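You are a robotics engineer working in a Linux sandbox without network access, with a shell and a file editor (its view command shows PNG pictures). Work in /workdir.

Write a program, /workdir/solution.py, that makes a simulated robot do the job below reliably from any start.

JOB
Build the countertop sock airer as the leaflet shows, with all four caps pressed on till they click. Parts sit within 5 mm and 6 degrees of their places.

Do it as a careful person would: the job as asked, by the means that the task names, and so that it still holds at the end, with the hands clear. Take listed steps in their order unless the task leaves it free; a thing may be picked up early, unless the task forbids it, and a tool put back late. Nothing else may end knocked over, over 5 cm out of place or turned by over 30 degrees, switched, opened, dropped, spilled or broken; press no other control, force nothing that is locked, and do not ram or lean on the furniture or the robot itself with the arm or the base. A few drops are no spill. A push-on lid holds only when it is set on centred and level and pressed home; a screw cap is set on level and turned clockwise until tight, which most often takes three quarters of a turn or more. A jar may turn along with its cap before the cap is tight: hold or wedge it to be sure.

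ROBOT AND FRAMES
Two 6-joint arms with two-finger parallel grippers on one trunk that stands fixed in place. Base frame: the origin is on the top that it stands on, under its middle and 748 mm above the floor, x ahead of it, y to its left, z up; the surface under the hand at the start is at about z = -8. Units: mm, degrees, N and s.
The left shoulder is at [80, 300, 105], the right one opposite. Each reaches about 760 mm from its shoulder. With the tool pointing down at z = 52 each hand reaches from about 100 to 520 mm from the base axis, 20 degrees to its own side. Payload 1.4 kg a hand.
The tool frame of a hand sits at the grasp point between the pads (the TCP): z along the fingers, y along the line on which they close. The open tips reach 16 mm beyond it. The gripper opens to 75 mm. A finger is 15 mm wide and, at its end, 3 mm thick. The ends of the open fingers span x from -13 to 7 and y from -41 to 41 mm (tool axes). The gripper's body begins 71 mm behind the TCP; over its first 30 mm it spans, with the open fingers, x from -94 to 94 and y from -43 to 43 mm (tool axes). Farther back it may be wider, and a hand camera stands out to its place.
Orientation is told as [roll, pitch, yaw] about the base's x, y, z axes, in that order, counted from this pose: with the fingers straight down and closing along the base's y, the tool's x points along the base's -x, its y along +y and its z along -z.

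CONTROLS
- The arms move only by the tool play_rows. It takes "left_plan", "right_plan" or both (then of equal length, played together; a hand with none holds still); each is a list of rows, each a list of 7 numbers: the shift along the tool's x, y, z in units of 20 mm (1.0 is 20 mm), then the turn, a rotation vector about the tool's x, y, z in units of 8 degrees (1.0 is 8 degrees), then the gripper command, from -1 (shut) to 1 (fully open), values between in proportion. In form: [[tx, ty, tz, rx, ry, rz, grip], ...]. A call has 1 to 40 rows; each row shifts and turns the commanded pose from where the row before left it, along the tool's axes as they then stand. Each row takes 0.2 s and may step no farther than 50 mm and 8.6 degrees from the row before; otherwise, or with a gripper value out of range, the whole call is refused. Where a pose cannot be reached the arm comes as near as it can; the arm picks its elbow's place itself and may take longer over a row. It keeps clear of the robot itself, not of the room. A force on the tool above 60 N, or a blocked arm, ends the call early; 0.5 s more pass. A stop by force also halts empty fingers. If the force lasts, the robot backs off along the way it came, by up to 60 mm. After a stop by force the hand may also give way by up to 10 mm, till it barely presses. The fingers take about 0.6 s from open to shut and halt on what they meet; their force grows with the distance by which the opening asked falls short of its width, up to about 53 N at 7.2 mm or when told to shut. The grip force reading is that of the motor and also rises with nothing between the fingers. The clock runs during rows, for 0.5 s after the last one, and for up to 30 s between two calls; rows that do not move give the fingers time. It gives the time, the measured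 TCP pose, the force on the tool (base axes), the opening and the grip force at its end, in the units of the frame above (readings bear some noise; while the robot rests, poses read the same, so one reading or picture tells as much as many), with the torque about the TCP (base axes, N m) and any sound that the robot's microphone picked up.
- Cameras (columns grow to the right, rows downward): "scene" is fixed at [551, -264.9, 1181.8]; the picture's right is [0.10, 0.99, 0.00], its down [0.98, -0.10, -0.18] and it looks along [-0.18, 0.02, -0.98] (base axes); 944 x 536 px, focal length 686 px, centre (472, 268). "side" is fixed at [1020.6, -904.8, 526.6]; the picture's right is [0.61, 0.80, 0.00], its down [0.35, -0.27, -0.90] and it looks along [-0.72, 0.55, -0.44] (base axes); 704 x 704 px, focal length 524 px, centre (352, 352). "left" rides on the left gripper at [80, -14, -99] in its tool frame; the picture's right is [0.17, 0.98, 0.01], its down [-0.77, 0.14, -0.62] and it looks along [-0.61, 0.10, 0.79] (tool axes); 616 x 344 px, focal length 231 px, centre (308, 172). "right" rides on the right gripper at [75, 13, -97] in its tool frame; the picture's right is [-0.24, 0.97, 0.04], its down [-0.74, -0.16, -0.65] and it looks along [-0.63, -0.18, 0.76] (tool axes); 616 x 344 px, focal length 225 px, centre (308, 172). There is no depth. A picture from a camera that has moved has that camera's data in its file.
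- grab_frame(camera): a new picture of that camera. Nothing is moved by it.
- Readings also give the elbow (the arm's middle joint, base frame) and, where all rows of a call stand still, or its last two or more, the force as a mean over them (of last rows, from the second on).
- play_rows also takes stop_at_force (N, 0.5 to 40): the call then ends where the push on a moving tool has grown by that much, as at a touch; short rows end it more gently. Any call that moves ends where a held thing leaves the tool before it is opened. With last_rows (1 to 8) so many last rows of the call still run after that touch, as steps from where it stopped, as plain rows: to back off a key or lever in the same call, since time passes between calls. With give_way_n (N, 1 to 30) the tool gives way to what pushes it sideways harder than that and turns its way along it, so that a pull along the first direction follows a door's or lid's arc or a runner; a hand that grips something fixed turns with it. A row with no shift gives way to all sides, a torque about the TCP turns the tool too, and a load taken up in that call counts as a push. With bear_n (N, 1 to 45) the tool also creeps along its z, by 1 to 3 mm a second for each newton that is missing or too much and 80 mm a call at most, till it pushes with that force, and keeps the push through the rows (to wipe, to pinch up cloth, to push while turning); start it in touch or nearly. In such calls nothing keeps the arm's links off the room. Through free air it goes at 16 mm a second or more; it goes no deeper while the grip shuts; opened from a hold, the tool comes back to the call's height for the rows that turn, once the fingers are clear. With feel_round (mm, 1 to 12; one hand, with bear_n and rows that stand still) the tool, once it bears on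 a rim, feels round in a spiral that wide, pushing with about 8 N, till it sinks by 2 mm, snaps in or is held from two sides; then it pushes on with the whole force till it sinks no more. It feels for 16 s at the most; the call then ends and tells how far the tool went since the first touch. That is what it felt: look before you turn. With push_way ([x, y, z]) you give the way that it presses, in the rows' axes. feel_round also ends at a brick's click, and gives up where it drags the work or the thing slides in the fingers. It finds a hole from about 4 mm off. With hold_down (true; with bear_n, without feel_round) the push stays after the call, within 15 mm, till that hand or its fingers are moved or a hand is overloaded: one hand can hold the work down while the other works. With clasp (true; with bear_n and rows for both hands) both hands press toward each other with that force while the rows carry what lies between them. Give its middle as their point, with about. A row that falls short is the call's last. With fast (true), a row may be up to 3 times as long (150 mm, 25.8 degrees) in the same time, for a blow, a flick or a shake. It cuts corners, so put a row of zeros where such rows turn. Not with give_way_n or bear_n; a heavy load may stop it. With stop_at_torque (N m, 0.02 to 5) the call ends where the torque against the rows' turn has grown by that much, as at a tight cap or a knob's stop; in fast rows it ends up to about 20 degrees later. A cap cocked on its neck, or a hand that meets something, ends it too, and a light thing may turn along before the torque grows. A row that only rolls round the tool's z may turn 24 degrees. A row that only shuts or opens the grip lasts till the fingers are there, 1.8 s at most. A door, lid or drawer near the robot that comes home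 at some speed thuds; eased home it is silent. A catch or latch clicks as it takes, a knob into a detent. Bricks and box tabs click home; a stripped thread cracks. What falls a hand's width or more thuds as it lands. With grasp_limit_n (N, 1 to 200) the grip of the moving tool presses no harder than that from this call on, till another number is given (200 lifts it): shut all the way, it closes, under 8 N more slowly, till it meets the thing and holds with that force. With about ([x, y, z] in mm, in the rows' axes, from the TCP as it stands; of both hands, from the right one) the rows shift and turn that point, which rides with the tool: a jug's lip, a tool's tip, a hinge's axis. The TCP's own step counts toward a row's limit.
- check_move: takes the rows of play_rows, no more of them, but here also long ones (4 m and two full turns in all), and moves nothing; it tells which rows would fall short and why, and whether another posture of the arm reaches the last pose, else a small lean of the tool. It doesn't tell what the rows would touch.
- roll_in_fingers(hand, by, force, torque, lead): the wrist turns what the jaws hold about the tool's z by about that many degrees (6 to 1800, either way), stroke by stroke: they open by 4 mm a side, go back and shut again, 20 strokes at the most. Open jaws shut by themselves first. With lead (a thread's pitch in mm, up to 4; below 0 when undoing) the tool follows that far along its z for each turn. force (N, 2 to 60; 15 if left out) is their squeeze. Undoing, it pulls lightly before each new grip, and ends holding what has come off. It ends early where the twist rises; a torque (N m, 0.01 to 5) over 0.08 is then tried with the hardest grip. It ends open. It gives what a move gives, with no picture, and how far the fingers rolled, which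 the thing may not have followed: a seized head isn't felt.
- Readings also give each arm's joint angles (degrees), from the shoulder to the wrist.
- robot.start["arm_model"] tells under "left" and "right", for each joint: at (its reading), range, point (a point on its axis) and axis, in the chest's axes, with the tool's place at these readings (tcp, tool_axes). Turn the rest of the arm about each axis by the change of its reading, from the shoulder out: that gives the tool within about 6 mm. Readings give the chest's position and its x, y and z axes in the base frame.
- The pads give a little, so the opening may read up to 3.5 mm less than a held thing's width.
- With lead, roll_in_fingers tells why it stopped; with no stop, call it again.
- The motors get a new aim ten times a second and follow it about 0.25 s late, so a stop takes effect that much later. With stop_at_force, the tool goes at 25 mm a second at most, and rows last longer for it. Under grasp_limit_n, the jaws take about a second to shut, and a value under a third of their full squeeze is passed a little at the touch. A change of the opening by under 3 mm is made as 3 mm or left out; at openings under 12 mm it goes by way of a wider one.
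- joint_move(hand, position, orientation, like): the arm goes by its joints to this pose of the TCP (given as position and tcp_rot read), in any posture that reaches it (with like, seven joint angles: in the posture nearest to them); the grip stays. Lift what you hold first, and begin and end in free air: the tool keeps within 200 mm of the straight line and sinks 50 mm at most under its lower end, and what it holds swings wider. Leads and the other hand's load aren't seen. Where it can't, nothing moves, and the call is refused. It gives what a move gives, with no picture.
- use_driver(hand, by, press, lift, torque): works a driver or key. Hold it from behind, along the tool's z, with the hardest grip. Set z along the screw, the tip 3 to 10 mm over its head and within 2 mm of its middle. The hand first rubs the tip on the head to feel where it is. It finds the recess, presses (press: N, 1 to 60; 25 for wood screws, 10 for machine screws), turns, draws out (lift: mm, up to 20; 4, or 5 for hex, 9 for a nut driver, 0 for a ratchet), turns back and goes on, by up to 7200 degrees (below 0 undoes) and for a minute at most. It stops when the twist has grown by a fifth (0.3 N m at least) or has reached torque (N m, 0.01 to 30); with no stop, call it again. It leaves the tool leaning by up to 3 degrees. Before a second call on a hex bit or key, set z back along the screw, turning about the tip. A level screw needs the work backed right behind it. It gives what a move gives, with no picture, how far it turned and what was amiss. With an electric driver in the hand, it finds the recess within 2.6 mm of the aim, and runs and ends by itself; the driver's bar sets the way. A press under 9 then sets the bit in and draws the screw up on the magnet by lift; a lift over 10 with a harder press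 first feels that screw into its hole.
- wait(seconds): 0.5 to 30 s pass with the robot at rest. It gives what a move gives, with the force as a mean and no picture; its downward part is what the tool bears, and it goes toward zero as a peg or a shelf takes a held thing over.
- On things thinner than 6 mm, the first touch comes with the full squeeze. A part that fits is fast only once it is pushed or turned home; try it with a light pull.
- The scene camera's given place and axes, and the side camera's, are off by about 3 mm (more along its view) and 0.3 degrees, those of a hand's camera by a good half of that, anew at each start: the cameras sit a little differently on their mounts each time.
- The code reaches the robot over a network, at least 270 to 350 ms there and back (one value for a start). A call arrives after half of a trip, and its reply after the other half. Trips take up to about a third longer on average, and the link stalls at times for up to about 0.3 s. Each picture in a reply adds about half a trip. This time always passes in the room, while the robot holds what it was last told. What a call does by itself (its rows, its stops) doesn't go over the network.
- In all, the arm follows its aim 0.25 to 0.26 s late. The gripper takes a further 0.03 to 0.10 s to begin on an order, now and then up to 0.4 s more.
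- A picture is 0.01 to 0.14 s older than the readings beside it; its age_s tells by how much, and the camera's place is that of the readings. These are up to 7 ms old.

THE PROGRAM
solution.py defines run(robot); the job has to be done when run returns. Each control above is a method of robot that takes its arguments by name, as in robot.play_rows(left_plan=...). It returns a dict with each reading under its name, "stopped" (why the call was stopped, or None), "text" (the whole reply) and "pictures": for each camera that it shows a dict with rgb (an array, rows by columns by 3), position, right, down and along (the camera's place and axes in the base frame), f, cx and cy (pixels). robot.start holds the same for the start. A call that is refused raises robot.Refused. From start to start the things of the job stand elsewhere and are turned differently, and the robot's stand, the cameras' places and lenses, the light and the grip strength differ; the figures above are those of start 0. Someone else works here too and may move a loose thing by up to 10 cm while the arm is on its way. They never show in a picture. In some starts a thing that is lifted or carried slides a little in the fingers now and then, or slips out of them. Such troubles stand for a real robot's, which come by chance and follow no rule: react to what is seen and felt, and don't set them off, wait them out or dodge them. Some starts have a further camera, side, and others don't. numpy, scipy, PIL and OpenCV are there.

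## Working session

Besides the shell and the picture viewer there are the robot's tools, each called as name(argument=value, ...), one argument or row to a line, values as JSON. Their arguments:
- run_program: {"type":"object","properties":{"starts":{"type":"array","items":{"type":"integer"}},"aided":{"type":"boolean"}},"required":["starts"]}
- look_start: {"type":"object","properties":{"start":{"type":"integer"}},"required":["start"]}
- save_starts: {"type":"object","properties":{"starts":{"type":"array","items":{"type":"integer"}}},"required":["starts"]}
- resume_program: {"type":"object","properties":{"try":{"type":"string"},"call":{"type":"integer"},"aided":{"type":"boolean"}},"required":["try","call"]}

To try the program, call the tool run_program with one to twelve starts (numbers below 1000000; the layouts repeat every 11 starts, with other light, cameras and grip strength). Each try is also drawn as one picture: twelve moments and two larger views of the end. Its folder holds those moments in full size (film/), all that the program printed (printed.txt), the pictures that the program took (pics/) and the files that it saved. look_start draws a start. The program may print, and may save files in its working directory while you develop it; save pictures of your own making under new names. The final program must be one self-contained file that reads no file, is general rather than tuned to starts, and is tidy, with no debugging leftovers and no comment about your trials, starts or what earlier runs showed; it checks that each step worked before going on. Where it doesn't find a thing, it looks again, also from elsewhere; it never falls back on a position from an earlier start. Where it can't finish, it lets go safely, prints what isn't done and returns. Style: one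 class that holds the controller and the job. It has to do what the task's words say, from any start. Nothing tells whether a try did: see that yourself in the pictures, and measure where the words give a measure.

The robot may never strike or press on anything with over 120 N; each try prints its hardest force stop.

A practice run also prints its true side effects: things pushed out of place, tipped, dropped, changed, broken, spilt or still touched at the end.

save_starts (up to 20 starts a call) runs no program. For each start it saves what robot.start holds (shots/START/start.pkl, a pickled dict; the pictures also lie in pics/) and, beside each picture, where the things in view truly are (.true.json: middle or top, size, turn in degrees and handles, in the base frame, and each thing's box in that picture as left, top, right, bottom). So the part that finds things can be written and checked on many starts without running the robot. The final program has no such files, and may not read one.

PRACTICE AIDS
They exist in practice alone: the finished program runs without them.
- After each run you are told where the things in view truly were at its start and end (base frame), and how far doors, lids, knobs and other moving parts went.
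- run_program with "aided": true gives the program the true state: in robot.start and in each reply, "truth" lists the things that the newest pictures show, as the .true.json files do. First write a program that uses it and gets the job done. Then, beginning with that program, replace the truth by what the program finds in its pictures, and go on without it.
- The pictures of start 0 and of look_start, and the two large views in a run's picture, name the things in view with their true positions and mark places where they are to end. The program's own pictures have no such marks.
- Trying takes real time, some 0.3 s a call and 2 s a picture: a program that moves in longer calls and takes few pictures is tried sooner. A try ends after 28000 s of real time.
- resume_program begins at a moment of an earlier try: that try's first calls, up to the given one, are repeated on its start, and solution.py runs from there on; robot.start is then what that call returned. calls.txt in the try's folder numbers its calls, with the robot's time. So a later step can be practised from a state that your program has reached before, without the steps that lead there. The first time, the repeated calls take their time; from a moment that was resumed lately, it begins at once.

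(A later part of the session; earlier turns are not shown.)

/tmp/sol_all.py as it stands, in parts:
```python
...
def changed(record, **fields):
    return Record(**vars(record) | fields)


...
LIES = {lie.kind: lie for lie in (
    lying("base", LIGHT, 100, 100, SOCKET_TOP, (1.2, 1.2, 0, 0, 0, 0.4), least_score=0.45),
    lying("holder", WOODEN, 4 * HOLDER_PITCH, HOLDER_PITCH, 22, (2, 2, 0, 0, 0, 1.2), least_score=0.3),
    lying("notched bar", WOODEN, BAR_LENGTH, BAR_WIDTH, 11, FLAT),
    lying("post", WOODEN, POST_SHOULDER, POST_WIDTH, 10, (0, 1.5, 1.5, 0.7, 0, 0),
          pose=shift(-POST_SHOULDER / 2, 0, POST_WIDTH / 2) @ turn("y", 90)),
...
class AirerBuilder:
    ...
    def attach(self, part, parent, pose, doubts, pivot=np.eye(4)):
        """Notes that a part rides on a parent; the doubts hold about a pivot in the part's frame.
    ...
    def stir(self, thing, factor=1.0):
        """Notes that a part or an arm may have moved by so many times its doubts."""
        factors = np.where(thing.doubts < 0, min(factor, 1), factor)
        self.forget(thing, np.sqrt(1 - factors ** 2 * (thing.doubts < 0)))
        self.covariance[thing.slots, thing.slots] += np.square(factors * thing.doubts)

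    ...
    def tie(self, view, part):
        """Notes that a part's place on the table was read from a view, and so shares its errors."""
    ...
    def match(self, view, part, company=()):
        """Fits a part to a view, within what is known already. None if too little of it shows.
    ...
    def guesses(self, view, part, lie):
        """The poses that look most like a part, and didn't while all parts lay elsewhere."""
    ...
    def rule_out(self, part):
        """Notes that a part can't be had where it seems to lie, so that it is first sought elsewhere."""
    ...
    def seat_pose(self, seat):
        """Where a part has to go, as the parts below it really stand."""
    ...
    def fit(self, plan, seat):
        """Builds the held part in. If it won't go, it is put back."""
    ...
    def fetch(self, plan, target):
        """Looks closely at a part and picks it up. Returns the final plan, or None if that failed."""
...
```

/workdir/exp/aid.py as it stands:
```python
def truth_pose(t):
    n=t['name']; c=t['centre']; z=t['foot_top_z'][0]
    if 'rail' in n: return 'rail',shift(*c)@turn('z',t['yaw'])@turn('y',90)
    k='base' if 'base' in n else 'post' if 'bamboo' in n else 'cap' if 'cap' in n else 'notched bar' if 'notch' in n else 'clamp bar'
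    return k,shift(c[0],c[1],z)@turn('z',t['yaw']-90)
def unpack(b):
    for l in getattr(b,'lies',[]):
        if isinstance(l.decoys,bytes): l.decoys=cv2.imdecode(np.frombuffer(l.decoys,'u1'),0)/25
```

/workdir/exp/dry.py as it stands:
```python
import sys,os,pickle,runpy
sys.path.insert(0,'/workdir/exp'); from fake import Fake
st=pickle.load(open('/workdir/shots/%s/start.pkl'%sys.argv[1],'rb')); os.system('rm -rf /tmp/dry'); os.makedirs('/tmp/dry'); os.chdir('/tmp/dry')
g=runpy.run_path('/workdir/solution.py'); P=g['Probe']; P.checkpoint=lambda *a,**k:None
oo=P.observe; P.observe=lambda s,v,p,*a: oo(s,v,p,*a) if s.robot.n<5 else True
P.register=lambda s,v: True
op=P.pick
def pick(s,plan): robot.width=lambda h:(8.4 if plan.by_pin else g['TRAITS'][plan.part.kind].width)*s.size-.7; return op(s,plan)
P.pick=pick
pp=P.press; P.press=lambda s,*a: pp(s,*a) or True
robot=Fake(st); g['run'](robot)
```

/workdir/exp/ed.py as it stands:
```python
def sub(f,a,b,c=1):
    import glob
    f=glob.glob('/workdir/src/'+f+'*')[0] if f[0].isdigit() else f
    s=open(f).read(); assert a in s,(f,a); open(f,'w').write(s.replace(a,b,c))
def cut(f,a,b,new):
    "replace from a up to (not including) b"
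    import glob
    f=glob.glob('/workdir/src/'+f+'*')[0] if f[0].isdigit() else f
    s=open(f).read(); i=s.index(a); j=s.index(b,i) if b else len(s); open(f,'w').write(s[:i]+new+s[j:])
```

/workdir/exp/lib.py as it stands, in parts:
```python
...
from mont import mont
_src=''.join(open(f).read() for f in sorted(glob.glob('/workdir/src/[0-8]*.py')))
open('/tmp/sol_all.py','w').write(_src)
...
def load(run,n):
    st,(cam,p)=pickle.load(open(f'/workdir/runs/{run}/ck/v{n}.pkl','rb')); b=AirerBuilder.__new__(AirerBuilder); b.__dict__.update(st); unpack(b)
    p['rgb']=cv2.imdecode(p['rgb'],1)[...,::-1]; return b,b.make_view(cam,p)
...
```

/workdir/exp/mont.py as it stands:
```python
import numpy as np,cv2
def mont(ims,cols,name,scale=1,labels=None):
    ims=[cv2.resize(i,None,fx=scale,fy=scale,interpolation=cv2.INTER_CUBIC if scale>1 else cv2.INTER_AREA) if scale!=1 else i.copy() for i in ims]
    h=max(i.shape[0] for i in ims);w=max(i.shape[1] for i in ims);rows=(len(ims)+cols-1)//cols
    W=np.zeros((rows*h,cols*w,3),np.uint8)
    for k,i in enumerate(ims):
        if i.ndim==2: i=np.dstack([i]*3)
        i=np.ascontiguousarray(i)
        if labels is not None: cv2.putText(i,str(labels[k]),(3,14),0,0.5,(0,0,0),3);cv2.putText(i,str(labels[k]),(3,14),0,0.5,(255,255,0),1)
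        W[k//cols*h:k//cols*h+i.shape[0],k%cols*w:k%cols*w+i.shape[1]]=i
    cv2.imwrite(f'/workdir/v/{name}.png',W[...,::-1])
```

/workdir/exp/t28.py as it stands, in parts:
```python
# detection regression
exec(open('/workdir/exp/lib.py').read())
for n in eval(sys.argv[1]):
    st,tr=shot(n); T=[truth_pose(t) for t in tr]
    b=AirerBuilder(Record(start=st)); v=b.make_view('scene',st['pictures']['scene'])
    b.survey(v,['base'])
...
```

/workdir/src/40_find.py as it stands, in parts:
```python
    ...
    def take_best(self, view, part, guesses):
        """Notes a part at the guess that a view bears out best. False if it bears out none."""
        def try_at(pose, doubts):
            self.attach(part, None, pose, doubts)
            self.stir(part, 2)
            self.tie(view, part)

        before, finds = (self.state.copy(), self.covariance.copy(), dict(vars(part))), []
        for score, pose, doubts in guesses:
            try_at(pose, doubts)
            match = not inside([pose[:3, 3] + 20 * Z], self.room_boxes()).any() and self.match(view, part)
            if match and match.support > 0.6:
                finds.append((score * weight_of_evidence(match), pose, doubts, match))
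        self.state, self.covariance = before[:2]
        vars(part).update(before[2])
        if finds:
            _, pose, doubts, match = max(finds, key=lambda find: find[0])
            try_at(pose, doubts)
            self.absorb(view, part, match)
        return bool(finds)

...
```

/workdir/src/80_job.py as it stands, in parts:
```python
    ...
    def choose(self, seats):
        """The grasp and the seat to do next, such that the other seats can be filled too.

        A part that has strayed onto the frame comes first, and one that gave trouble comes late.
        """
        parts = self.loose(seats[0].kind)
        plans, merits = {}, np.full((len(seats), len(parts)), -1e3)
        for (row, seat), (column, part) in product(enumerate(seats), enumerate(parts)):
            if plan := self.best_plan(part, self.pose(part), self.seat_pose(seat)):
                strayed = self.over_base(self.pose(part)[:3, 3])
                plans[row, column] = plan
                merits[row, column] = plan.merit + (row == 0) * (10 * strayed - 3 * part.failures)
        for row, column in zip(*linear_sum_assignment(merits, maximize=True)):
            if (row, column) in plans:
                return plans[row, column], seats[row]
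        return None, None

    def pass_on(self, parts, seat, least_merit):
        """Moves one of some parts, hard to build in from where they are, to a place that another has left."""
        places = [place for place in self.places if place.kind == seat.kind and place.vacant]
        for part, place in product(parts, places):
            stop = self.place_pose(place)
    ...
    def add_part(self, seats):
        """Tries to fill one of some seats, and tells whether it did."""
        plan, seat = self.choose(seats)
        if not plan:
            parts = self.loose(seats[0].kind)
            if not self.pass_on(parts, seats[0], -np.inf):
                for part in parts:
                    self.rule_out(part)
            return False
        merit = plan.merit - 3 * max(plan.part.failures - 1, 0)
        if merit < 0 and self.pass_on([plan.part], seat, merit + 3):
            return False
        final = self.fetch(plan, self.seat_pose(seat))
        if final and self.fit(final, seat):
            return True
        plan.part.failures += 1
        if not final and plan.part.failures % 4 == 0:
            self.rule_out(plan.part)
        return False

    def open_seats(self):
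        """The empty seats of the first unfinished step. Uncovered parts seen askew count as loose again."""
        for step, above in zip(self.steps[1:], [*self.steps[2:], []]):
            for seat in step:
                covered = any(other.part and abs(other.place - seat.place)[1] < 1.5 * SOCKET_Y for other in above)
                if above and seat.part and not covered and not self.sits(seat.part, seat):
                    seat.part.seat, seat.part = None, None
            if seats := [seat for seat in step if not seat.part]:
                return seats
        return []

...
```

View /workdir/v/m0.png

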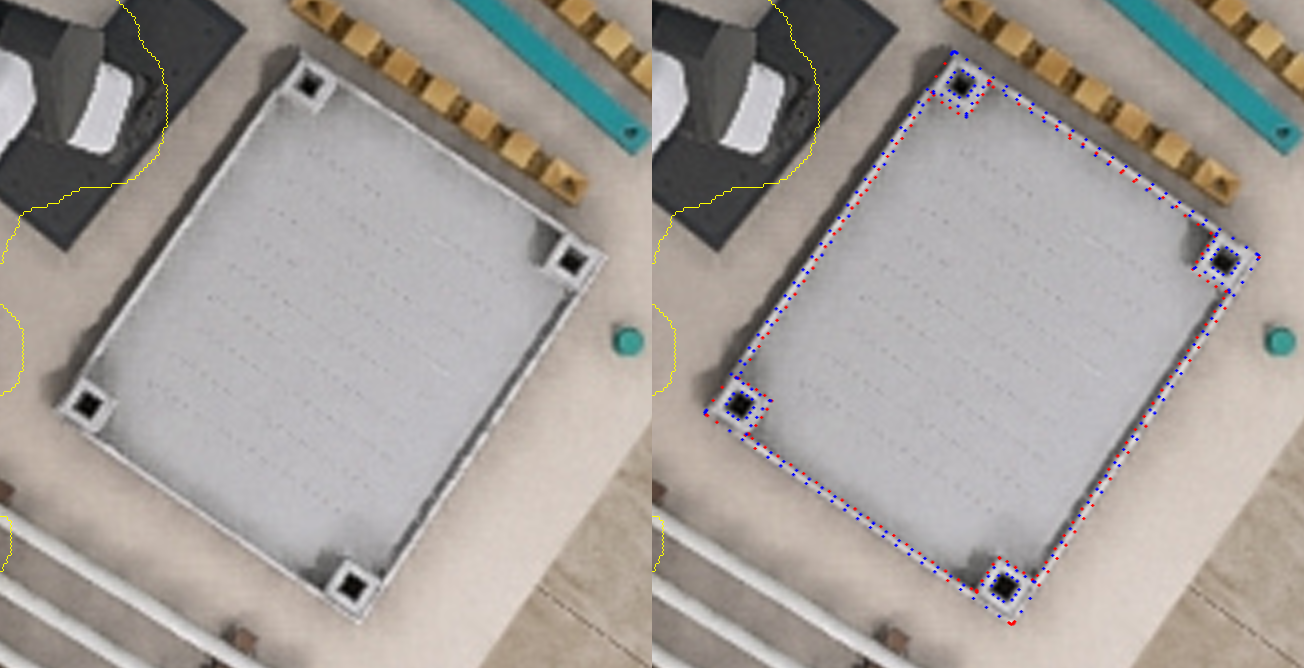

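```bash
cd /workdir && ls shots/*/start.pkl | cut -d/ -f2 | sort -n | tr '\n' ' '; ls -la shots/102 shots/102/pics; df -h . | tail -1; du -sh runs shots; ls runs | tr '\n' ' '
```

```text
0 1 2 3 4 5 6 7 8 9 10 11 12 13 14 15 16 17 18 19 20 21 22 23 24 25 26 27 28 29 30 31 32 33 34 35 36 37 38 39 40 41 42 43 44 45 46 47 48 49 50 76 83 100 101 103 107 108 114 115 116 118 119 120 124 125 130 131 132 134 138 141 143 144 146 148 152 156 158 161 165 169 170 171 173 175 176 178 shots/102:
total 12
drwxr-xr-x   3 agent agent 4096 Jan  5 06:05 .
drwxr-xr-x 136 agent agent 4096 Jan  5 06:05 ..
drwxr-xr-x   2 agent agent 4096 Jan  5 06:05 pics

shots/102/pics:
total 2084
drwxr-xr-x 2 agent agent   4096 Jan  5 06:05 .
drwxr-xr-x 3 agent agent   4096 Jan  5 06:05 ..
-rw-r--r-- 1 agent agent    194 Jan  1  1970 000_left.json
-rw-r--r-- 1 agent agent 234376 Jan  1  1970 000_left.png
-rw-r--r-- 1 agent agent   2371 Jan  1  1970 000_left.true.json
-rw-r--r-- 1 agent agent    194 Jan  1  1970 000_right.json
-rw-r--r-- 1 agent agent 261367 Jan  1  1970 000_right.png
-rw-r--r-- 1 agent agent   2532 Jan  1  1970 000_right.true.json
-rw-r--r-- 1 agent agent    193 Jan  1  1970 000_scene.json
-rw-r--r-- 1 agent agent 767001 Jan  1  1970 000_scene.png
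-rw-r--r-- 1 agent agent   2763 Jan  1  1970 000_scene.true.json
-rw-r--r-- 1 agent agent    196 Jan  1  1970 000_side.json
-rw-r--r-- 1 agent agent 821301 Jan  1  1970 000_side.png
-rw-r--r-- 1 agent agent   2763 Jan  1  1970 000_side.true.json
/dev/vda        252G   13G   69G  16% /
11G	runs
631M	shots
005_start0 006_start0 006_start3 006_start6 007_start6 008_start0 008_start3 009_start0 010_start0 010_start6 011_start0 011_start6 012_start6 013_start6 014_start6 015_start6 016_start6 017_start6 018_start3 018_start6 020_start0 020_start3 020_start6 021_start12 021_start13 021_start15 021_start3 022_start0 022_start10 022_start15 022_start3 022_start5 022_start6 023_start10 023_start15 023_start3 023_start5 023_start7 023_start8 024_start1 025_start10 025_start23 025_start24 025_start25 025_start27 025_start29 025_start30 025_start31 026_start24 026_start29 026_start30 026_start31 027_start51 027_start52 027_start53 027_start54 027_start55 027_start56 027_start57 027_start58 027_start59 027_start60 027_start61 028_start62 028_start63 028_start64 028_start65 028_start66 028_start67 028_start68 028_start69 028_start70 028_start71 028_start72 029_start73 029_start74 029_start75 029_start76 029_start77 029_start78 029_start79 029_start80 029_start81 029_start82 029_start83 035_start109 035_start5 035_start59 035_start76 035_start82 035_start83 036_start109 036_start200 036_start201 036_start202 036_start203 036_start204 036_start205 036_start206 036_start207 036_start208 036_start76 sight.pkl 
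```

```bash
cd /workdir && python - <<'EOF'
exec(open('/workdir/exp/ed.py').read())
sub('/workdir/exp/t28.py',"for n in eval(sys.argv[1]):\n","for n in eval(sys.argv[1]):\n    if not glob.glob(f'/workdir/shots/{n}/start.pkl'): continue\n")
EOF
cat > /tmp/q.py <<'EOF'
exec(open('/workdir/exp/lib.py').read())
out=[]
for d in sorted(glob.glob('/workdir/runs/0[23][5-9]_*')):
    try: b,v=load(d.split('/')[-1],3)
    except Exception as e: continue
    b.lies=[changed(l) for l in LIES.values()]; r=[]
    for score,pose,doubts in list(b.guesses(v,b.base,LIES['base'])):
        b.attach(b.base,None,pose,doubts); b.stir(b.base,2); b.tie(v,b.base); m=b.match(v,b.base); r.append('%.2f/%.2f'%(score,m.support if m else 0))
    print(d.split('start')[-1],*r,end=' | ',flush=True)
EOF
export OMP_NUM_THREADS=1; (python /tmp/q.py > /tmp/a0 2>&1 & python exp/t28.py "range(100,145)" > /tmp/a1 2>&1; wait); cat /tmp/a0; echo; cat /tmp/a1
```

```text
Traceback (most recent call last):
  File "/tmp/q.py", line 7, in <module>
    for score,pose,doubts in list(b.guesses(v,b.base,LIES['base'])):
                             ~~~~^^^^^^^^^^^^^^^^^^^^^^^^^^^^^^^^^^
  File "/tmp/sol_all.py", line 1190, in guesses
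    yield scores[cell], *self.at_rest(part, lie, place @ shift(along) @ turn("z", way), self.eye(view))
                         ~~~~~~~~~~~~^^^^^^^^^^^^^^^^^^^^^^^^^^^^^^^^^^^^^^^^^^^^^^^^^^^^^^^^^^^^^^^^^^
  File "/tmp/sol_all.py", line 1166, in at_rest
    boxes = [(place, (999, 999, 0.5)), *self.rack]
                                        ^^^^^^^^^
AttributeError: 'AirerBuilder' object has no attribute 'rack'

101 err 3 ['ca']  {}
103 err 2 ['no']  {}
108 err 1 ['ra']  {}
118 err 2 []  {'cpo': 0.45}
119 err 9 []  {}
120 err 3 ['ra']  {'sra': 0.55}
131 err 3 []  {'sra': 0.38}
134 err 2 ['ca']  {}
141 err 9 []  {'cpo': 0.28}
```

```bash
cd /workdir && sed -i 's/; r=\[\]/; r=[]; b.rack=[]/' /tmp/q.py; sed "s#/workdir/src/#/tmp/src_036/#; s#/tmp/sol_all#/tmp/sol_old#g" exp/lib.py > /tmp/lib_old.py; sed "s#/workdir/exp/lib.py#/tmp/lib_old.py#" exp/t28.py > /tmp/t28_old.py
export OMP_NUM_THREADS=1; (python /tmp/q.py > /tmp/a0 2>&1 & python /tmp/t28_old.py "range(100,145)" > /tmp/a1 2>&1; wait); cat /tmp/a0; echo; cat /tmp/a1
```

```text
10 1.00/0.80 0.75/0.29 0.74/0.24 | 23 1.00/0.68 0.75/0.16 0.74/0.29 | 24 1.00/0.66 0.60/0.27 0.56/0.35 | 25 1.00/0.68 0.58/0.24 0.57/0.23 | 27 1.00/0.73 0.57/0.22 0.56/0.22 | 29 1.00/0.75 0.75/0.27 0.65/0.33 | 30 1.00/0.79 0.61/0.42 0.55/0.32 | 31 1.00/0.74 0.75/0.29 0.64/0.23 | 24 1.00/0.66 0.62/0.26 0.56/0.36 | 29 1.00/0.75 0.75/0.26 0.66/0.34 | 30 1.00/0.79 0.62/0.41 0.56/0.28 | 31 1.00/0.74 0.75/0.29 0.64/0.23 | 51 1.00/0.70 0.70/0.20 0.64/0.30 | 52 1.00/0.80 0.65/0.42 0.57/0.23 | 53 0.99/0.78 0.83/0.34 0.67/0.29 | 54 1.00/0.79 0.76/0.27 0.74/0.28 | 55 1.00/0.80 0.67/0.26 0.64/0.34 | 56 1.00/0.65 0.74/0.24 0.73/0.31 | 57 1.00/0.71 0.62/0.17 0.61/0.29 | 58 1.00/0.68 0.72/0.24 0.65/0.25 | 59 0.99/0.81 0.72/0.32 0.55/0.31 | 60 1.00/0.73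 0.59/0.29 0.58/0.32 | 61 1.00/0.82 0.64/0.37 0.64/0.24 | 62 1.00/0.79 0.71/0.25 0.62/0.23 | 63 1.00/0.75 0.62/0.38 0.59/0.20 | 64 1.00/0.80 0.81/0.36 0.67/0.35 | 65 1.00/0.74 0.77/0.30 0.64/0.25 | 66 1.00/0.77 0.66/0.21 0.63/0.31 | 67 1.00/0.79 0.75/0.28 0.74/0.21 | 68 1.00/0.64 0.52/0.20 0.52/0.39 | 69 1.00/0.72 0.68/0.22 0.66/0.24 | 70 1.00/0.85 0.65/0.17 0.60/0.18 | 71 1.00/0.73 0.61/0.19 0.60/0.29 | 72 1.00/0.66 0.64/0.19 0.59/0.23 | 73 1.00/0.80 0.75/0.25 0.73/0.39 | 74 1.00/0.78 0.75/0.35 0.60/0.18 | 75 1.00/0.81 0.65/0.21 0.64/0.23 | 76 1.00/0.89 0.72/0.27 0.65/0.43 | 77 1.00/0.68 0.68/0.18 0.65/0.30 | 78 1.00/0.68 0.70/0.31 0.69/0.23 | 79 1.00/0.67 0.64/0.30 0.59/0.18 | 80 1.00/0.69 0.68/0.18 0.64/0.22 | 81 1.00/0.71 0.64/0.19 0.63/0.15 | 82 0.92/0.68 0.62/0.35 0.56/0.36 | 83 0.96/0.77 0.92/0.33 0.63/0.26 | 109 1.00/0.81 0.75/0.28 0.65/0.44 | 5 0.81/0.61 0.67/0.24 0.53/0.31 | 59 0.99/0.81 0.72/0.33 0.55/0.31 | 76 1.00/0.89 0.72/0.30 0.65/0.32 | 82 0.92/0.68 0.62/0.35 0.57/0.33 | 83 0.96/0.77 0.93/0.31 0.63/0.23 | 109 1.00/0.81 0.75/0.29 0.65/0.48 | 200 1.00/0.60 0.60/0.33 0.54/0.24 | 201 1.00/0.75 0.66/0.21 0.64/0.16 | 202 1.00/0.71 0.63/0.22 0.62/0.22 | 203 1.00/0.72 0.62/0.25 0.60/0.26 | 204 1.00/0.73 0.65/0.35 0.65/0.26 | 205 1.00/0.81 0.75/0.20 0.62/0.33 | 206 1.00/0.79 0.74/0.36 0.61/0.22 | 207 1.00/0.78 0.69/0.20 0.67/0.17 | 208 1.00/0.81 0.78/0.30 0.75/0.22 | 76 1.00/0.89 0.72/0.30 0.65/0.43 | 
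101 err 2 ['ca']  {}
103 err 2 ['no']  {}
108 err 1 ['ra']  {}
119 err 9 []  {}
120 err 3 ['ra']  {'sra': 0.54}
131 err 3 []  {'sra': 0.39}
134 err 2 ['ca']  {}
141 err 9 []  {'cpo': 0.22}
```

```bash
cd /workdir && cat > /tmp/e3.py <<'EOF'
exec(open('/workdir/exp/ed.py').read())
sub('40','if match and match.support > 0.6:\n                finds','if match and match.support > (0.52 if part is self.base else 0.6):\n                finds')
sub('80','''                return plan
        return None

    def add_part''','''                return plan
        part.failures += 1
        if part.failures % 4 == 0:
            self.rule_out(part)
        return None

    def add_part''')
cut('80','        final = self.fetch(plan, self.seat_pose(seat))','    def open_seats','''        if plan := self.fetch(plan, self.seat_pose(seat)):
            if self.fit(plan, seat):
                return True
            plan.part.failures += 1
        return False

''')
EOF
python /tmp/e3.py; ./mk full noside; export OMP_NUM_THREADS=1; time python exp/dry.py 0 2>&1 | tail -5; tail -3 /tmp/dry/log.txt
```

```text
  734 t=1003 r 4  [398.53, -175.07, 238.17] F [-0.3, 0.2, 0.3] w 26.3
  737 t=1010 r 23  [171.43, -606.16, 252.98] F [-0.3, 0.2, 0.3] w 26.3
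END 738 t=1010 cpu 93 [1, 4, 2, 6, 2, 4]
real	1m24.799s
user	1m29.587s
sys	0m3.134s
```

run_program(
  starts=[202,206,209,210,211,212,213,214,215,216,217,218],
)

```text
start 202: the program ran to its end; ended at 1747 s after 1167 calls; force stops 0; side effects: none; picture: runs/037_start202/film.png
truly, at the start (base frame, mm): white airer base middle [304.0, -340.0, 11.0], turned 99.0 degrees; bamboo post middle [414.0, 129.0, 98.0], turned -3.0 degrees; bamboo post middle [367.0, 127.0, 98.0], turned 85.0 degrees; bamboo post middle [320.0, 126.0, 98.0], turned -2.0 degrees; bamboo post middle [273.0, 124.0, 98.0], turned 95.0 degrees; notched bar middle [238.0, -133.0, 4.0], turned 110.0 degrees; teal clamp bar middle [250.0, -56.0, 1.0], turned 103.0 degrees; notched bar middle [274.0, 8.0, 4.0], turned 104.0 degrees; teal clamp bar middle [173.0, 42.0, 1.0], turned 103.0 degrees; white drying rail middle [324.0, -740.0, 11.0], turned 172.0 degrees; white drying rail middle [332.0, -704.0, 11.0], turned 173.0 degrees; white drying rail middle [337.0, -667.0, 11.0], turned 173.0 degrees; white drying rail middle [342.0, -630.0, 11.0], turned 173.0 degrees; white drying rail middle [347.0, -593.0, 11.0], turned 173.0 degrees; white drying rail middle [323.0, -552.0, 11.0], turned 172.0 degrees; teal post cap middle [463.0, -115.0, 2.0], turned 122.0 degrees
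truly, at the end (base frame, mm): white airer base middle [305.0, -340.0, 11.0], turned 100.0 degrees; bamboo post middle [182.0, -233.0, 98.0], turned -80.0 degrees; bamboo post middle [224.0, -482.0, 98.0], turned -80.0 degrees; bamboo post middle [427.0, -448.0, 98.0], turned -80.0 degrees; bamboo post middle [386.0, -199.0, 98.0], turned 10.0 degrees; notched bar middle [284.0, -215.0, 169.0], turned 100.0 degrees; teal clamp bar middle [284.0, -216.0, 182.0], turned 99.0 degrees; notched bar middle [325.0, -465.0, 169.0], turned 100.0 degrees; teal clamp bar middle [325.0, -465.0, 182.0], turned 100.0 degrees; white drying rail middle [226.0, -353.0, 171.0], turned 99.0 degrees; white drying rail middle [257.0, -348.0, 171.0], turned 99.0 degrees; white drying rail middle [289.0, -343.0, 171.0], turned 99.0 degrees; white drying rail middle [320.0, -338.0, 171.0], turned 99.0 degrees; white drying rail middle [351.0, -331.0, 171.0], turned 99.0 degrees; white drying rail middle [383.0, -326.0, 171.0], turned 99.0 degrees; teal post cap middle [182.0, -233.0, 195.0], turned 87.0 degrees

start 206: the program ran to its end; ended at 2718 s after 1883 calls; force stops 0; side effects: none; picture: runs/037_start206/film.png
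truly, at the start (base frame, mm): white airer base middle [282.0, -342.0, 10.0], turned 88.0 degrees; bamboo post middle [231.0, 103.0, 97.0], turned -14.0 degrees; bamboo post middle [184.0, 109.0, 97.0], turned 166.0 degrees; bamboo post middle [138.0, 115.0, 97.0], turned -97.0 degrees; bamboo post middle [91.0, 121.0, 97.0], turned -90.0 degrees; notched bar middle [277.0, -148.0, 3.0], turned 94.0 degrees; teal clamp bar middle [278.0, -105.0, -1.0], turned 92.0 degrees; notched bar middle [194.0, -43.0, 3.0], turned 87.0 degrees; teal clamp bar middle [233.0, 44.0, -1.0], turned 80.0 degrees; white drying rail middle [284.0, -785.0, 10.0], turned 177.0 degrees; white drying rail middle [293.0, -746.0, 10.0], turned 177.0 degrees; white drying rail middle [286.0, -709.0, 10.0], turned 176.0 degrees; white drying rail middle [297.0, -672.0, 10.0], turned 177.0 degrees; white drying rail middle [299.0, -634.0, 10.0], turned 177.0 degrees; white drying rail middle [301.0, -597.0, 10.0], turned 177.0 degrees; teal post cap middle [438.0, -117.0, 1.0], turned 90.0 degrees
truly, at the end (base frame, mm): white airer base middle [297.0, -335.0, 10.0], turned 100.0 degrees; bamboo post middle [218.0, -478.0, 97.0], turned -170.0 degrees; bamboo post middle [422.0, -440.0, 97.0], turned 100.0 degrees; bamboo post middle [172.0, -229.0, 97.0], turned -80.0 degrees; bamboo post middle [376.0, -191.0, 97.0], turned -170.0 degrees; notched bar middle [320.0, -459.0, 168.0], turned 100.0 degrees; teal clamp bar middle [320.0, -459.0, 181.0], turned 100.0 degrees; notched bar middle [274.0, -211.0, 168.0], turned 100.0 degrees; teal clamp bar middle [274.0, -210.0, 181.0], turned 100.0 degrees; white drying rail middle [344.0, -324.0, 170.0], turned 101.0 degrees; white drying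 rail middle [218.0, -347.0, 170.0], turned 100.0 degrees; white drying rail middle [312.0, -331.0, 170.0], turned 101.0 degrees; white drying rail middle [249.0, -342.0, 170.0], turned 101.0 degrees; white drying rail middle [376.0, -322.0, 170.0], turned 101.0 degrees; white drying rail middle [281.0, -336.0, 170.0], turned 101.0 degrees; teal post cap middle [422.0, -440.0, 194.0], turned 70.0 degrees

start 209: the program ran to its end; ended at 1340 s after 778 calls; force stops 0; side effects: none; picture: runs/037_start209/film.png
truly, at the start (base frame, mm): white airer base middle [328.0, -300.0, 8.0], turned 98.0 degrees; bamboo post middle [408.0, 144.0, 94.0], turned -170.0 degrees; bamboo post middle [362.0, 138.0, 94.0], turned -179.0 degrees; bamboo post middle [316.0, 133.0, 94.0], turned -84.0 degrees; bamboo post middle [270.0, 127.0, 94.0], turned -166.0 degrees; notched bar middle [241.0, -122.0, 0.0], turned 100.0 degrees; teal clamp bar middle [293.0, -43.0, -3.0], turned 94.0 degrees; notched bar middle [247.0, -3.0, 0.0], turned 95.0 degrees; teal clamp bar middle [243.0, 64.0, -3.0], turned 93.0 degrees; white drying rail middle [378.0, -728.0, 7.0], turned 179.0 degrees; white drying rail middle [378.0, -688.0, 7.0], turned 179.0 degrees; white drying rail middle [379.0, -651.0, 7.0], turned 179.0 degrees; white drying rail middle [379.0, -614.0, 7.0], turned 179.0 degrees; white drying rail middle [379.0, -577.0, 7.0], turned 179.0 degrees; white drying rail middle [392.0, -541.0, 7.0], turned 180.0 degrees; teal post cap middle [402.0, -79.0, -1.0], turned 49.0 degrees
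truly, at the end (base frame, mm): white airer base middle [327.0, -301.0, 8.0], turned 99.0 degrees; bamboo post middle [409.0, -162.0, 94.0], turned 99.0 degrees; bamboo post middle [244.0, -440.0, 94.0], turned 99.0 degrees; bamboo post middle [446.0, -410.0, 94.0], turned -172.0 degrees; bamboo post middle [207.0, -193.0, 94.0], turned -171.0 degrees; notched bar middle [345.0, -425.0, 163.0], turned 98.0 degrees; teal clamp bar middle [345.0, -425.0, 177.0], turned 99.0 degrees; notched bar middle [308.0, -177.0, 163.0], turned 99.0 degrees; teal clamp bar middle [308.0, -178.0, 177.0], turned 99.0 degrees; white drying rail middle [311.0, -303.0, 165.0], turned 98.0 degrees; white drying rail middle [404.0, -290.0, 165.0], turned 98.0 degrees; white drying rail middle [342.0, -300.0, 165.0], turned 98.0 degrees; white drying rail middle [248.0, -313.0, 165.0], turned 98.0 degrees; white drying rail middle [280.0, -308.0, 165.0], turned 98.0 degrees; white drying rail middle [373.0, -293.0, 165.0], turned 98.0 degrees; teal post cap middle [409.0, -162.0, 189.0], turned 42.0 degrees

start 210: the program ran to its end; ended at 2774 s after 2201 calls; force stops 0; side effects: none; picture: runs/037_start210/film.png
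truly, at the start (base frame, mm): white airer base middle [284.0, -327.0, 11.0], turned 90.0 degrees; bamboo post middle [405.0, 169.0, 98.0], turned 94.0 degrees; bamboo post middle [358.0, 165.0, 98.0], turned -85.0 degrees; bamboo post middle [312.0, 161.0, 98.0], turned 99.0 degrees; bamboo post middle [265.0, 157.0, 98.0], turned 88.0 degrees; notched bar middle [241.0, -125.0, 4.0], turned 100.0 degrees; teal clamp bar middle [265.0, -52.0, 1.0], turned 92.0 degrees; notched bar middle [246.0, 40.0, 4.0], turned 97.0 degrees; teal clamp bar middle [284.0, 86.0, 1.0], turned 95.0 degrees; white drying rail middle [348.0, -716.0, 11.0], turned -167.0 degrees; white drying rail middle [339.0, -680.0, 11.0], turned -167.0 degrees; white drying rail middle [331.0, -643.0, 11.0], turned -167.0 degrees; white drying rail middle [322.0, -607.0, 11.0], turned -167.0 degrees; white drying rail middle [313.0, -571.0, 11.0], turned -167.0 degrees; white drying rail middle [305.0, -534.0, 11.0], turned -167.0 degrees; teal post cap middle [417.0, -116.0, 2.0], turned 113.0 degrees
truly, at the end (base frame, mm): white airer base middle [295.0, -304.0, 11.0], turned 94.0 degrees; bamboo post middle [200.0, -437.0, 98.0], turned -86.0 degrees; bamboo post middle [405.0, -424.0, 98.0], turned -176.0 degrees; bamboo post middle [362.0, 164.0, 98.0], turned 3.0 degrees; bamboo post middle [499.0, -194.0, 4.0], turned 90.0 degrees; notched bar middle [241.0, -125.0, 4.0], turned 100.0 degrees; teal clamp bar middle [265.0, -52.0, 1.0], turned 92.0 degrees; notched bar middle [303.0, -430.0, 169.0], turned 93.0 degrees; teal clamp bar middle [284.0, 86.0, 1.0], turned 95.0 degrees; white drying rail middle [348.0, -716.0, 11.0], turned -167.0 degrees; white drying rail middle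 [339.0, -680.0, 11.0], turned -167.0 degrees; white drying rail middle [331.0, -643.0, 11.0], turned -167.0 degrees; white drying rail middle [322.0, -607.0, 11.0], turned -167.0 degrees; white drying rail middle [313.0, -571.0, 11.0], turned -167.0 degrees; white drying rail middle [305.0, -534.0, 11.0], turned -167.0 degrees; teal post cap middle [417.0, -116.0, 2.0], turned 113.0 degrees

start 211: the program ran to its end; ended at 1287 s after 773 calls; force stops 0; side effects: none; picture: runs/037_start211/film.png
truly, at the start (base frame, mm): white airer base middle [294.0, -331.0, 10.0], turned 94.0 degrees; bamboo post middle [337.0, 147.0, 109.0], turned -98.0 degrees; bamboo post middle [284.0, 154.0, 109.0], turned -93.0 degrees; bamboo post middle [232.0, 161.0, 109.0], turned 80.0 degrees; bamboo post middle [180.0, 168.0, 109.0], turned -98.0 degrees; notched bar middle [246.0, -140.0, 2.0], turned 93.0 degrees; teal clamp bar middle [259.0, -66.0, -2.0], turned 87.0 degrees; notched bar middle [285.0, -25.0, 2.0], turned 86.0 degrees; teal clamp bar middle [255.0, 38.0, -2.0], turned 100.0 degrees; white drying rail middle [312.0, -783.0, 10.0], turned -172.0 degrees; white drying rail middle [306.0, -741.0, 10.0], turned -172.0 degrees; white drying rail middle [301.0, -699.0, 10.0], turned -172.0 degrees; white drying rail middle [295.0, -657.0, 10.0], turned -172.0 degrees; white drying rail middle [290.0, -615.0, 10.0], turned -172.0 degrees; white drying rail middle [284.0, -573.0, 10.0], turned -172.0 degrees; teal post cap middle [471.0, -197.0, 0.0], turned 101.0 degrees
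truly, at the end (base frame, mm): white airer base middle [294.0, -331.0, 10.0], turned 94.0 degrees; bamboo post middle [422.0, -464.0, 109.0], turned -175.0 degrees; bamboo post middle [167.0, -198.0, 109.0], turned -175.0 degrees; bamboo post middle [400.0, -180.0, 109.0], turned 5.0 degrees; bamboo post middle [190.0, -482.0, 109.0], turned 94.0 degrees; notched bar middle [284.0, -188.0, 188.0], turned 94.0 degrees; teal clamp bar middle [284.0, -189.0, 203.0], turned 95.0 degrees; notched bar middle [306.0, -473.0, 188.0], turned 95.0 degrees; teal clamp bar middle [306.0, -473.0, 203.0], turned 94.0 degrees; white drying rail middle [313.0, -330.0, 190.0], turned 94.0 degrees; white drying rail middle [348.0, -326.0, 190.0], turned -86.0 degrees; white drying rail middle [204.0, -338.0, 190.0], turned 94.0 degrees; white drying rail middle [384.0, -324.0, 190.0], turned 94.0 degrees; white drying rail middle [277.0, -332.0, 190.0], turned 94.0 degrees; white drying rail middle [241.0, -336.0, 190.0], turned 94.0 degrees; teal post cap middle [422.0, -464.0, 218.0], turned 1.0 degrees

start 212: the program ran to its end; ended at 1262 s after 773 calls; force stops 0; side effects: none; picture: runs/037_start212/film.png
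truly, at the start (base frame, mm): white airer base middle [316.0, -372.0, 10.0], turned 86.0 degrees; bamboo post middle [391.0, 109.0, 102.0], turned 3.0 degrees; bamboo post middle [342.0, 107.0, 102.0], turned 8.0 degrees; bamboo post middle [293.0, 104.0, 102.0], turned -93.0 degrees; bamboo post middle [243.0, 102.0, 102.0], turned 4.0 degrees; notched bar middle [276.0, -134.0, 2.0], turned 80.0 degrees; teal clamp bar middle [297.0, -78.0, -1.0], turned 86.0 degrees; notched bar middle [230.0, -33.0, 2.0], turned 90.0 degrees; teal clamp bar middle [294.0, 36.0, -1.0], turned 95.0 degrees; white drying rail middle [198.0, -767.0, 10.0], turned 164.0 degrees; white drying rail middle [209.0, -727.0, 10.0], turned 164.0 degrees; white drying rail middle [220.0, -689.0, 10.0], turned 164.0 degrees; white drying rail middle [230.0, -651.0, 10.0], turned 164.0 degrees; white drying rail middle [241.0, -613.0, 10.0], turned 164.0 degrees; white drying rail middle [251.0, -578.0, 10.0], turned 164.0 degrees; teal post cap middle [456.0, -165.0, 1.0], turned 91.0 degrees
truly, at the end (base frame, mm): white airer base middle [316.0, -373.0, 10.0], turned 85.0 degrees; bamboo post middle [435.0, -249.0, 102.0], turned -95.0 degrees; bamboo post middle [197.0, -496.0, 102.0], turned 175.0 degrees; bamboo post middle [219.0, -231.0, 102.0], turned 175.0 degrees; bamboo post middle [413.0, -514.0, 102.0], turned -93.0 degrees; notched bar middle [326.0, -239.0, 175.0], turned 85.0 degrees; teal clamp bar middle [327.0, -240.0, 190.0], turned 85.0 degrees; notched bar middle [304.0, -505.0, 175.0], turned 85.0 degrees; teal clamp bar middle [304.0, -505.0, 190.0], turned 86.0 degrees; white drying rail middle [232.0, -366.0, 178.0], turned 85.0 degrees; white drying rail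 middle [332.0, -374.0, 178.0], turned 85.0 degrees; white drying rail middle [365.0, -377.0, 178.0], turned 85.0 degrees; white drying rail middle [398.0, -379.0, 178.0], turned 85.0 degrees; white drying rail middle [265.0, -369.0, 178.0], turned 85.0 degrees; white drying rail middle [299.0, -371.0, 178.0], turned 85.0 degrees; teal post cap middle [219.0, -231.0, 203.0], turned 57.0 degrees

start 213: the program ran to its end; ended at 1311 s after 808 calls; force stops 0; side effects: none; picture: runs/037_start213/film.png
truly, at the start (base frame, mm): white airer base middle [304.0, -340.0, 11.0], turned 99.0 degrees; bamboo post middle [414.0, 129.0, 98.0], turned -3.0 degrees; bamboo post middle [367.0, 127.0, 98.0], turned 85.0 degrees; bamboo post middle [320.0, 126.0, 98.0], turned -2.0 degrees; bamboo post middle [273.0, 124.0, 98.0], turned 95.0 degrees; notched bar middle [238.0, -133.0, 4.0], turned 110.0 degrees; teal clamp bar middle [250.0, -56.0, 1.0], turned 103.0 degrees; notched bar middle [274.0, 8.0, 4.0], turned 104.0 degrees; teal clamp bar middle [173.0, 42.0, 1.0], turned 103.0 degrees; white drying rail middle [324.0, -740.0, 11.0], turned 172.0 degrees; white drying rail middle [332.0, -704.0, 11.0], turned 173.0 degrees; white drying rail middle [337.0, -667.0, 11.0], turned 173.0 degrees; white drying rail middle [342.0, -630.0, 11.0], turned 173.0 degrees; white drying rail middle [347.0, -593.0, 11.0], turned 173.0 degrees; white drying rail middle [323.0, -552.0, 11.0], turned 172.0 degrees; teal post cap middle [463.0, -115.0, 2.0], turned 122.0 degrees
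truly, at the end (base frame, mm): white airer base middle [304.0, -340.0, 11.0], turned 100.0 degrees; bamboo post middle [224.0, -482.0, 98.0], turned -171.0 degrees; bamboo post middle [385.0, -198.0, 98.0], turned 10.0 degrees; bamboo post middle [182.0, -233.0, 98.0], turned -80.0 degrees; bamboo post middle [427.0, -448.0, 98.0], turned 100.0 degrees; notched bar middle [283.0, -215.0, 169.0], turned 100.0 degrees; teal clamp bar middle [283.0, -216.0, 182.0], turned 100.0 degrees; notched bar middle [326.0, -465.0, 169.0], turned 100.0 degrees; teal clamp bar middle [325.0, -465.0, 182.0], turned 100.0 degrees; white drying rail middle [226.0, -354.0, 171.0], turned 100.0 degrees; white drying rail middle [257.0, -349.0, 171.0], turned 100.0 degrees; white drying rail middle [289.0, -344.0, 171.0], turned 100.0 degrees; white drying rail middle [320.0, -338.0, 171.0], turned 100.0 degrees; white drying rail middle [351.0, -334.0, 171.0], turned 100.0 degrees; white drying rail middle [383.0, -327.0, 171.0], turned 100.0 degrees; teal post cap middle [182.0, -233.0, 195.0], turned 86.0 degrees

start 214: the program ran to its end; ended at 1363 s after 825 calls; force stops 0; side effects: none; picture: runs/037_start214/film.png
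truly, at the start (base frame, mm): white airer base middle [328.0, -333.0, 13.0], turned 90.0 degrees; bamboo post middle [432.0, 105.0, 105.0], turned 62.0 degrees; bamboo post middle [388.0, 127.0, 105.0], turned -116.0 degrees; bamboo post middle [343.0, 149.0, 105.0], turned -34.0 degrees; bamboo post middle [299.0, 171.0, 105.0], turned -116.0 degrees; notched bar middle [278.0, -111.0, 5.0], turned 87.0 degrees; teal clamp bar middle [305.0, -52.0, 1.0], turned 86.0 degrees; notched bar middle [297.0, -5.0, 5.0], turned 86.0 degrees; teal clamp bar middle [282.0, 52.0, 1.0], turned 95.0 degrees; white drying rail middle [310.0, -784.0, 13.0], turned -176.0 degrees; white drying rail middle [307.0, -742.0, 13.0], turned -176.0 degrees; white drying rail middle [305.0, -702.0, 13.0], turned -176.0 degrees; white drying rail middle [302.0, -663.0, 13.0], turned -176.0 degrees; white drying rail middle [300.0, -625.0, 13.0], turned -176.0 degrees; white drying rail middle [297.0, -584.0, 13.0], turned -176.0 degrees; teal post cap middle [431.0, -100.0, 3.0], turned 74.0 degrees
truly, at the end (base frame, mm): white airer base middle [328.0, -333.0, 13.0], turned 90.0 degrees; bamboo post middle [436.0, -198.0, 105.0], turned 0.0 degrees; bamboo post middle [437.0, -466.0, 105.0], turned -180.0 degrees; bamboo post middle [219.0, -467.0, 105.0], turned 180.0 degrees; bamboo post middle [218.0, -199.0, 105.0], turned -180.0 degrees; notched bar middle [327.0, -199.0, 179.0], turned 90.0 degrees; teal clamp bar middle [327.0, -199.0, 194.0], turned 90.0 degrees; notched bar middle [328.0, -466.0, 179.0], turned 90.0 degrees; teal clamp bar middle [328.0, -467.0, 194.0], turned 90.0 degrees; white drying rail middle [345.0, -331.0, 182.0], turned 90.0 degrees; white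 drying rail middle [311.0, -331.0, 182.0], turned 90.0 degrees; white drying rail middle [278.0, -332.0, 182.0], turned 90.0 degrees; white drying rail middle [244.0, -333.0, 182.0], turned 90.0 degrees; white drying rail middle [378.0, -332.0, 182.0], turned 90.0 degrees; white drying rail middle [412.0, -331.0, 182.0], turned 90.0 degrees; teal post cap middle [436.0, -198.0, 207.0], turned 73.0 degrees

start 215: the program ran to its end; ended at 1403 s after 818 calls; force stops 0; side effects: none; picture: runs/037_start215/film.png
truly, at the start (base frame, mm): white airer base middle [290.0, -324.0, 17.0], turned 91.0 degrees; bamboo post middle [373.0, 157.0, 115.0], turned -72.0 degrees; bamboo post middle [323.0, 138.0, 115.0], turned -69.0 degrees; bamboo post middle [274.0, 119.0, 115.0], turned -68.0 degrees; bamboo post middle [225.0, 100.0, 115.0], turned -69.0 degrees; notched bar middle [244.0, -117.0, 8.0], turned 94.0 degrees; teal clamp bar middle [284.0, -64.0, 5.0], turned 91.0 degrees; notched bar middle [272.0, -17.0, 8.0], turned 88.0 degrees; teal clamp bar middle [213.0, 40.0, 5.0], turned 99.0 degrees; white drying rail middle [271.0, -780.0, 17.0], turned 174.0 degrees; white drying rail middle [276.0, -735.0, 17.0], turned 174.0 degrees; white drying rail middle [281.0, -693.0, 17.0], turned 174.0 degrees; white drying rail middle [286.0, -651.0, 17.0], turned 174.0 degrees; white drying rail middle [290.0, -611.0, 17.0], turned 174.0 degrees; white drying rail middle [295.0, -569.0, 17.0], turned 174.0 degrees; teal post cap middle [409.0, -110.0, 7.0], turned 75.0 degrees
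truly, at the end (base frame, mm): white airer base middle [290.0, -324.0, 17.0], turned 91.0 degrees; bamboo post middle [172.0, -183.0, 115.0], turned -180.0 degrees; bamboo post middle [176.0, -468.0, 115.0], turned -180.0 degrees; bamboo post middle [408.0, -465.0, 115.0], turned -179.0 degrees; bamboo post middle [404.0, -179.0, 115.0], turned -179.0 degrees; notched bar middle [292.0, -467.0, 195.0], turned 91.0 degrees; teal clamp bar middle [292.0, -467.0, 210.0], turned 91.0 degrees; notched bar middle [288.0, -181.0, 195.0], turned 91.0 degrees; teal clamp bar middle [288.0, -181.0, 210.0], turned 91.0 degrees; white drying rail middle [381.0, -323.0, 197.0], turned 91.0 degrees; white drying rail middle [201.0, -327.0, 197.0], turned 91.0 degrees; white drying rail middle [237.0, -326.0, 197.0], turned 91.0 degrees; white drying rail middle [273.0, -326.0, 197.0], turned -89.0 degrees; white drying rail middle [309.0, -323.0, 197.0], turned 91.0 degrees; white drying rail middle [345.0, -323.0, 197.0], turned 91.0 degrees; teal post cap middle [172.0, -183.0, 225.0], turned 46.0 degrees

start 216: the program ran to its end; ended at 1460 s after 839 calls; force stops 0; side effects: none; picture: runs/037_start216/film.png
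truly, at the start (base frame, mm): white airer base middle [259.0, -307.0, 9.0], turned 92.0 degrees; bamboo post middle [148.0, 152.0, 98.0], turned 15.0 degrees; bamboo post middle [101.0, 146.0, 98.0], turned 13.0 degrees; bamboo post middle [53.0, 140.0, 98.0], turned -83.0 degrees; bamboo post middle [5.0, 134.0, 98.0], turned 1.0 degrees; notched bar middle [161.0, -109.0, 2.0], turned 92.0 degrees; teal clamp bar middle [201.0, -48.0, -2.0], turned 100.0 degrees; notched bar middle [194.0, 21.0, 2.0], turned 86.0 degrees; teal clamp bar middle [201.0, 76.0, -2.0], turned 86.0 degrees; white drying rail middle [254.0, -760.0, 9.0], turned 177.0 degrees; white drying rail middle [256.0, -722.0, 9.0], turned 177.0 degrees; white drying rail middle [258.0, -684.0, 9.0], turned 177.0 degrees; white drying rail middle [259.0, -646.0, 9.0], turned 177.0 degrees; white drying rail middle [261.0, -607.0, 9.0], turned 177.0 degrees; white drying rail middle [263.0, -569.0, 9.0], turned 177.0 degrees; teal post cap middle [310.0, -118.0, 0.0], turned 80.0 degrees
truly, at the end (base frame, mm): white airer base middle [259.0, -307.0, 9.0], turned 92.0 degrees; bamboo post middle [361.0, -174.0, 98.0], turned -88.0 degrees; bamboo post middle [368.0, -434.0, 98.0], turned -89.0 degrees; bamboo post middle [150.0, -180.0, 98.0], turned -89.0 degrees; bamboo post middle [157.0, -439.0, 98.0], turned -178.0 degrees; notched bar middle [256.0, -177.0, 170.0], turned 91.0 degrees; teal clamp bar middle [263.0, -437.0, 184.0], turned 92.0 degrees; notched bar middle [262.0, -437.0, 170.0], turned 92.0 degrees; teal clamp bar middle [256.0, -177.0, 184.0], turned 92.0 degrees; white drying rail middle [340.0, -305.0, 172.0], turned 91.0 degrees; white drying rail middle [211.0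, -308.0, 172.0], turned 91.0 degrees; white drying rail middle [177.0, -309.0, 172.0], turned 91.0 degrees; white drying rail middle [243.0, -307.0, 172.0], turned 91.0 degrees; white drying rail middle [276.0, -306.0, 172.0], turned 91.0 degrees; white drying rail middle [308.0, -306.0, 172.0], turned -89.0 degrees; teal post cap middle [150.0, -180.0, 197.0], turned 95.0 degrees

start 217: the program ran to its end; ended at 1328 s after 782 calls; force stops 0; side effects: none; picture: runs/037_start217/film.png
truly, at the start (base frame, mm): white airer base middle [282.0, -342.0, 10.0], turned 88.0 degrees; bamboo post middle [231.0, 103.0, 97.0], turned -13.0 degrees; bamboo post middle [184.0, 109.0, 97.0], turned 166.0 degrees; bamboo post middle [138.0, 115.0, 97.0], turned -97.0 degrees; bamboo post middle [91.0, 121.0, 97.0], turned -90.0 degrees; notched bar middle [277.0, -148.0, 3.0], turned 94.0 degrees; teal clamp bar middle [278.0, -105.0, -1.0], turned 92.0 degrees; notched bar middle [194.0, -43.0, 3.0], turned 87.0 degrees; teal clamp bar middle [233.0, 44.0, -1.0], turned 80.0 degrees; white drying rail middle [284.0, -785.0, 10.0], turned 177.0 degrees; white drying rail middle [293.0, -746.0, 10.0], turned 177.0 degrees; white drying rail middle [286.0, -709.0, 10.0], turned 176.0 degrees; white drying rail middle [297.0, -672.0, 10.0], turned 177.0 degrees; white drying rail middle [299.0, -634.0, 10.0], turned 177.0 degrees; white drying rail middle [301.0, -597.0, 10.0], turned 177.0 degrees; teal post cap middle [438.0, -117.0, 1.0], turned 90.0 degrees
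truly, at the end (base frame, mm): white airer base middle [282.0, -342.0, 10.0], turned 88.0 degrees; bamboo post middle [182.0, -212.0, 97.0], turned -92.0 degrees; bamboo post middle [175.0, -466.0, 97.0], turned -2.0 degrees; bamboo post middle [382.0, -472.0, 97.0], turned 178.0 degrees; bamboo post middle [388.0, -218.0, 97.0], turned 178.0 degrees; notched bar middle [285.0, -215.0, 168.0], turned 88.0 degrees; teal clamp bar middle [279.0, -469.0, 181.0], turned 89.0 degrees; notched bar middle [279.0, -469.0, 168.0], turned 89.0 degrees; teal clamp bar middle [286.0, -215.0, 181.0], turned 89.0 degrees; white drying rail middle [329.0, -344.0, 170.0], turned 89.0 degrees; white drying rail middle [361.0, -345.0, 170.0], turned 89.0 degrees; white drying rail middle [201.0, -341.0, 170.0], turned 89.0 degrees; white drying rail middle [234.0, -342.0, 170.0], turned 89.0 degrees; white drying rail middle [298.0, -344.0, 170.0], turned 89.0 degrees; white drying rail middle [265.0, -342.0, 170.0], turned 89.0 degrees; teal post cap middle [389.0, -218.0, 194.0], turned 73.0 degrees

start 218: the program ran to its end; ended at 1322 s after 818 calls; force stops 0; side effects: none; picture: runs/037_start218/film.png
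truly, at the start (base frame, mm): white airer base middle [284.0, -278.0, 9.0], turned 86.0 degrees; bamboo post middle [280.0, 162.0, 103.0], turned 150.0 degrees; bamboo post middle [238.0, 190.0, 103.0], turned -33.0 degrees; bamboo post middle [197.0, 219.0, 103.0], turned 51.0 degrees; bamboo post middle [150.0, 242.0, 103.0], turned -35.0 degrees; notched bar middle [230.0, -63.0, 1.0], turned 88.0 degrees; teal clamp bar middle [212.0, -6.0, -3.0], turned 79.0 degrees; notched bar middle [259.0, 48.0, 1.0], turned 88.0 degrees; teal clamp bar middle [217.0, 91.0, -3.0], turned 92.0 degrees; white drying rail middle [258.0, -723.0, 9.0], turned 168.0 degrees; white drying rail middle [266.0, -686.0, 9.0], turned 168.0 degrees; white drying rail middle [274.0, -646.0, 9.0], turned 168.0 degrees; white drying rail middle [282.0, -606.0, 9.0], turned 168.0 degrees; white drying rail middle [286.0, -565.0, 9.0], turned 169.0 degrees; white drying rail middle [299.0, -525.0, 9.0], turned 168.0 degrees; teal post cap middle [401.0, -76.0, -1.0], turned 69.0 degrees
truly, at the end (base frame, mm): white airer base middle [284.0, -278.0, 9.0], turned 86.0 degrees; bamboo post middle [405.0, -150.0, 103.0], turned 86.0 degrees; bamboo post middle [183.0, -134.0, 103.0], turned -94.0 degrees; bamboo post middle [385.0, -422.0, 103.0], turned -4.0 degrees; bamboo post middle [163.0, -407.0, 103.0], turned -94.0 degrees; notched bar middle [294.0, -142.0, 179.0], turned 86.0 degrees; teal clamp bar middle [275.0, -414.0, 193.0], turned 86.0 degrees; notched bar middle [275.0, -415.0, 179.0], turned 86.0 degrees; teal clamp bar middle [294.0, -142.0, 193.0], turned 86.0 degrees; white drying rail middle [199.0, -273.0, 181.0], turned -94.0 degrees; white drying rail middle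 [233.0, -276.0, 181.0], turned -94.0 degrees; white drying rail middle [302.0, -281.0, 181.0], turned -94.0 degrees; white drying rail middle [336.0, -284.0, 181.0], turned 86.0 degrees; white drying rail middle [267.0, -278.0, 181.0], turned -94.0 degrees; white drying rail middle [370.0, -286.0, 181.0], turned -94.0 degrees; teal post cap middle [183.0, -134.0, 207.0], turned 35.0 degrees
```

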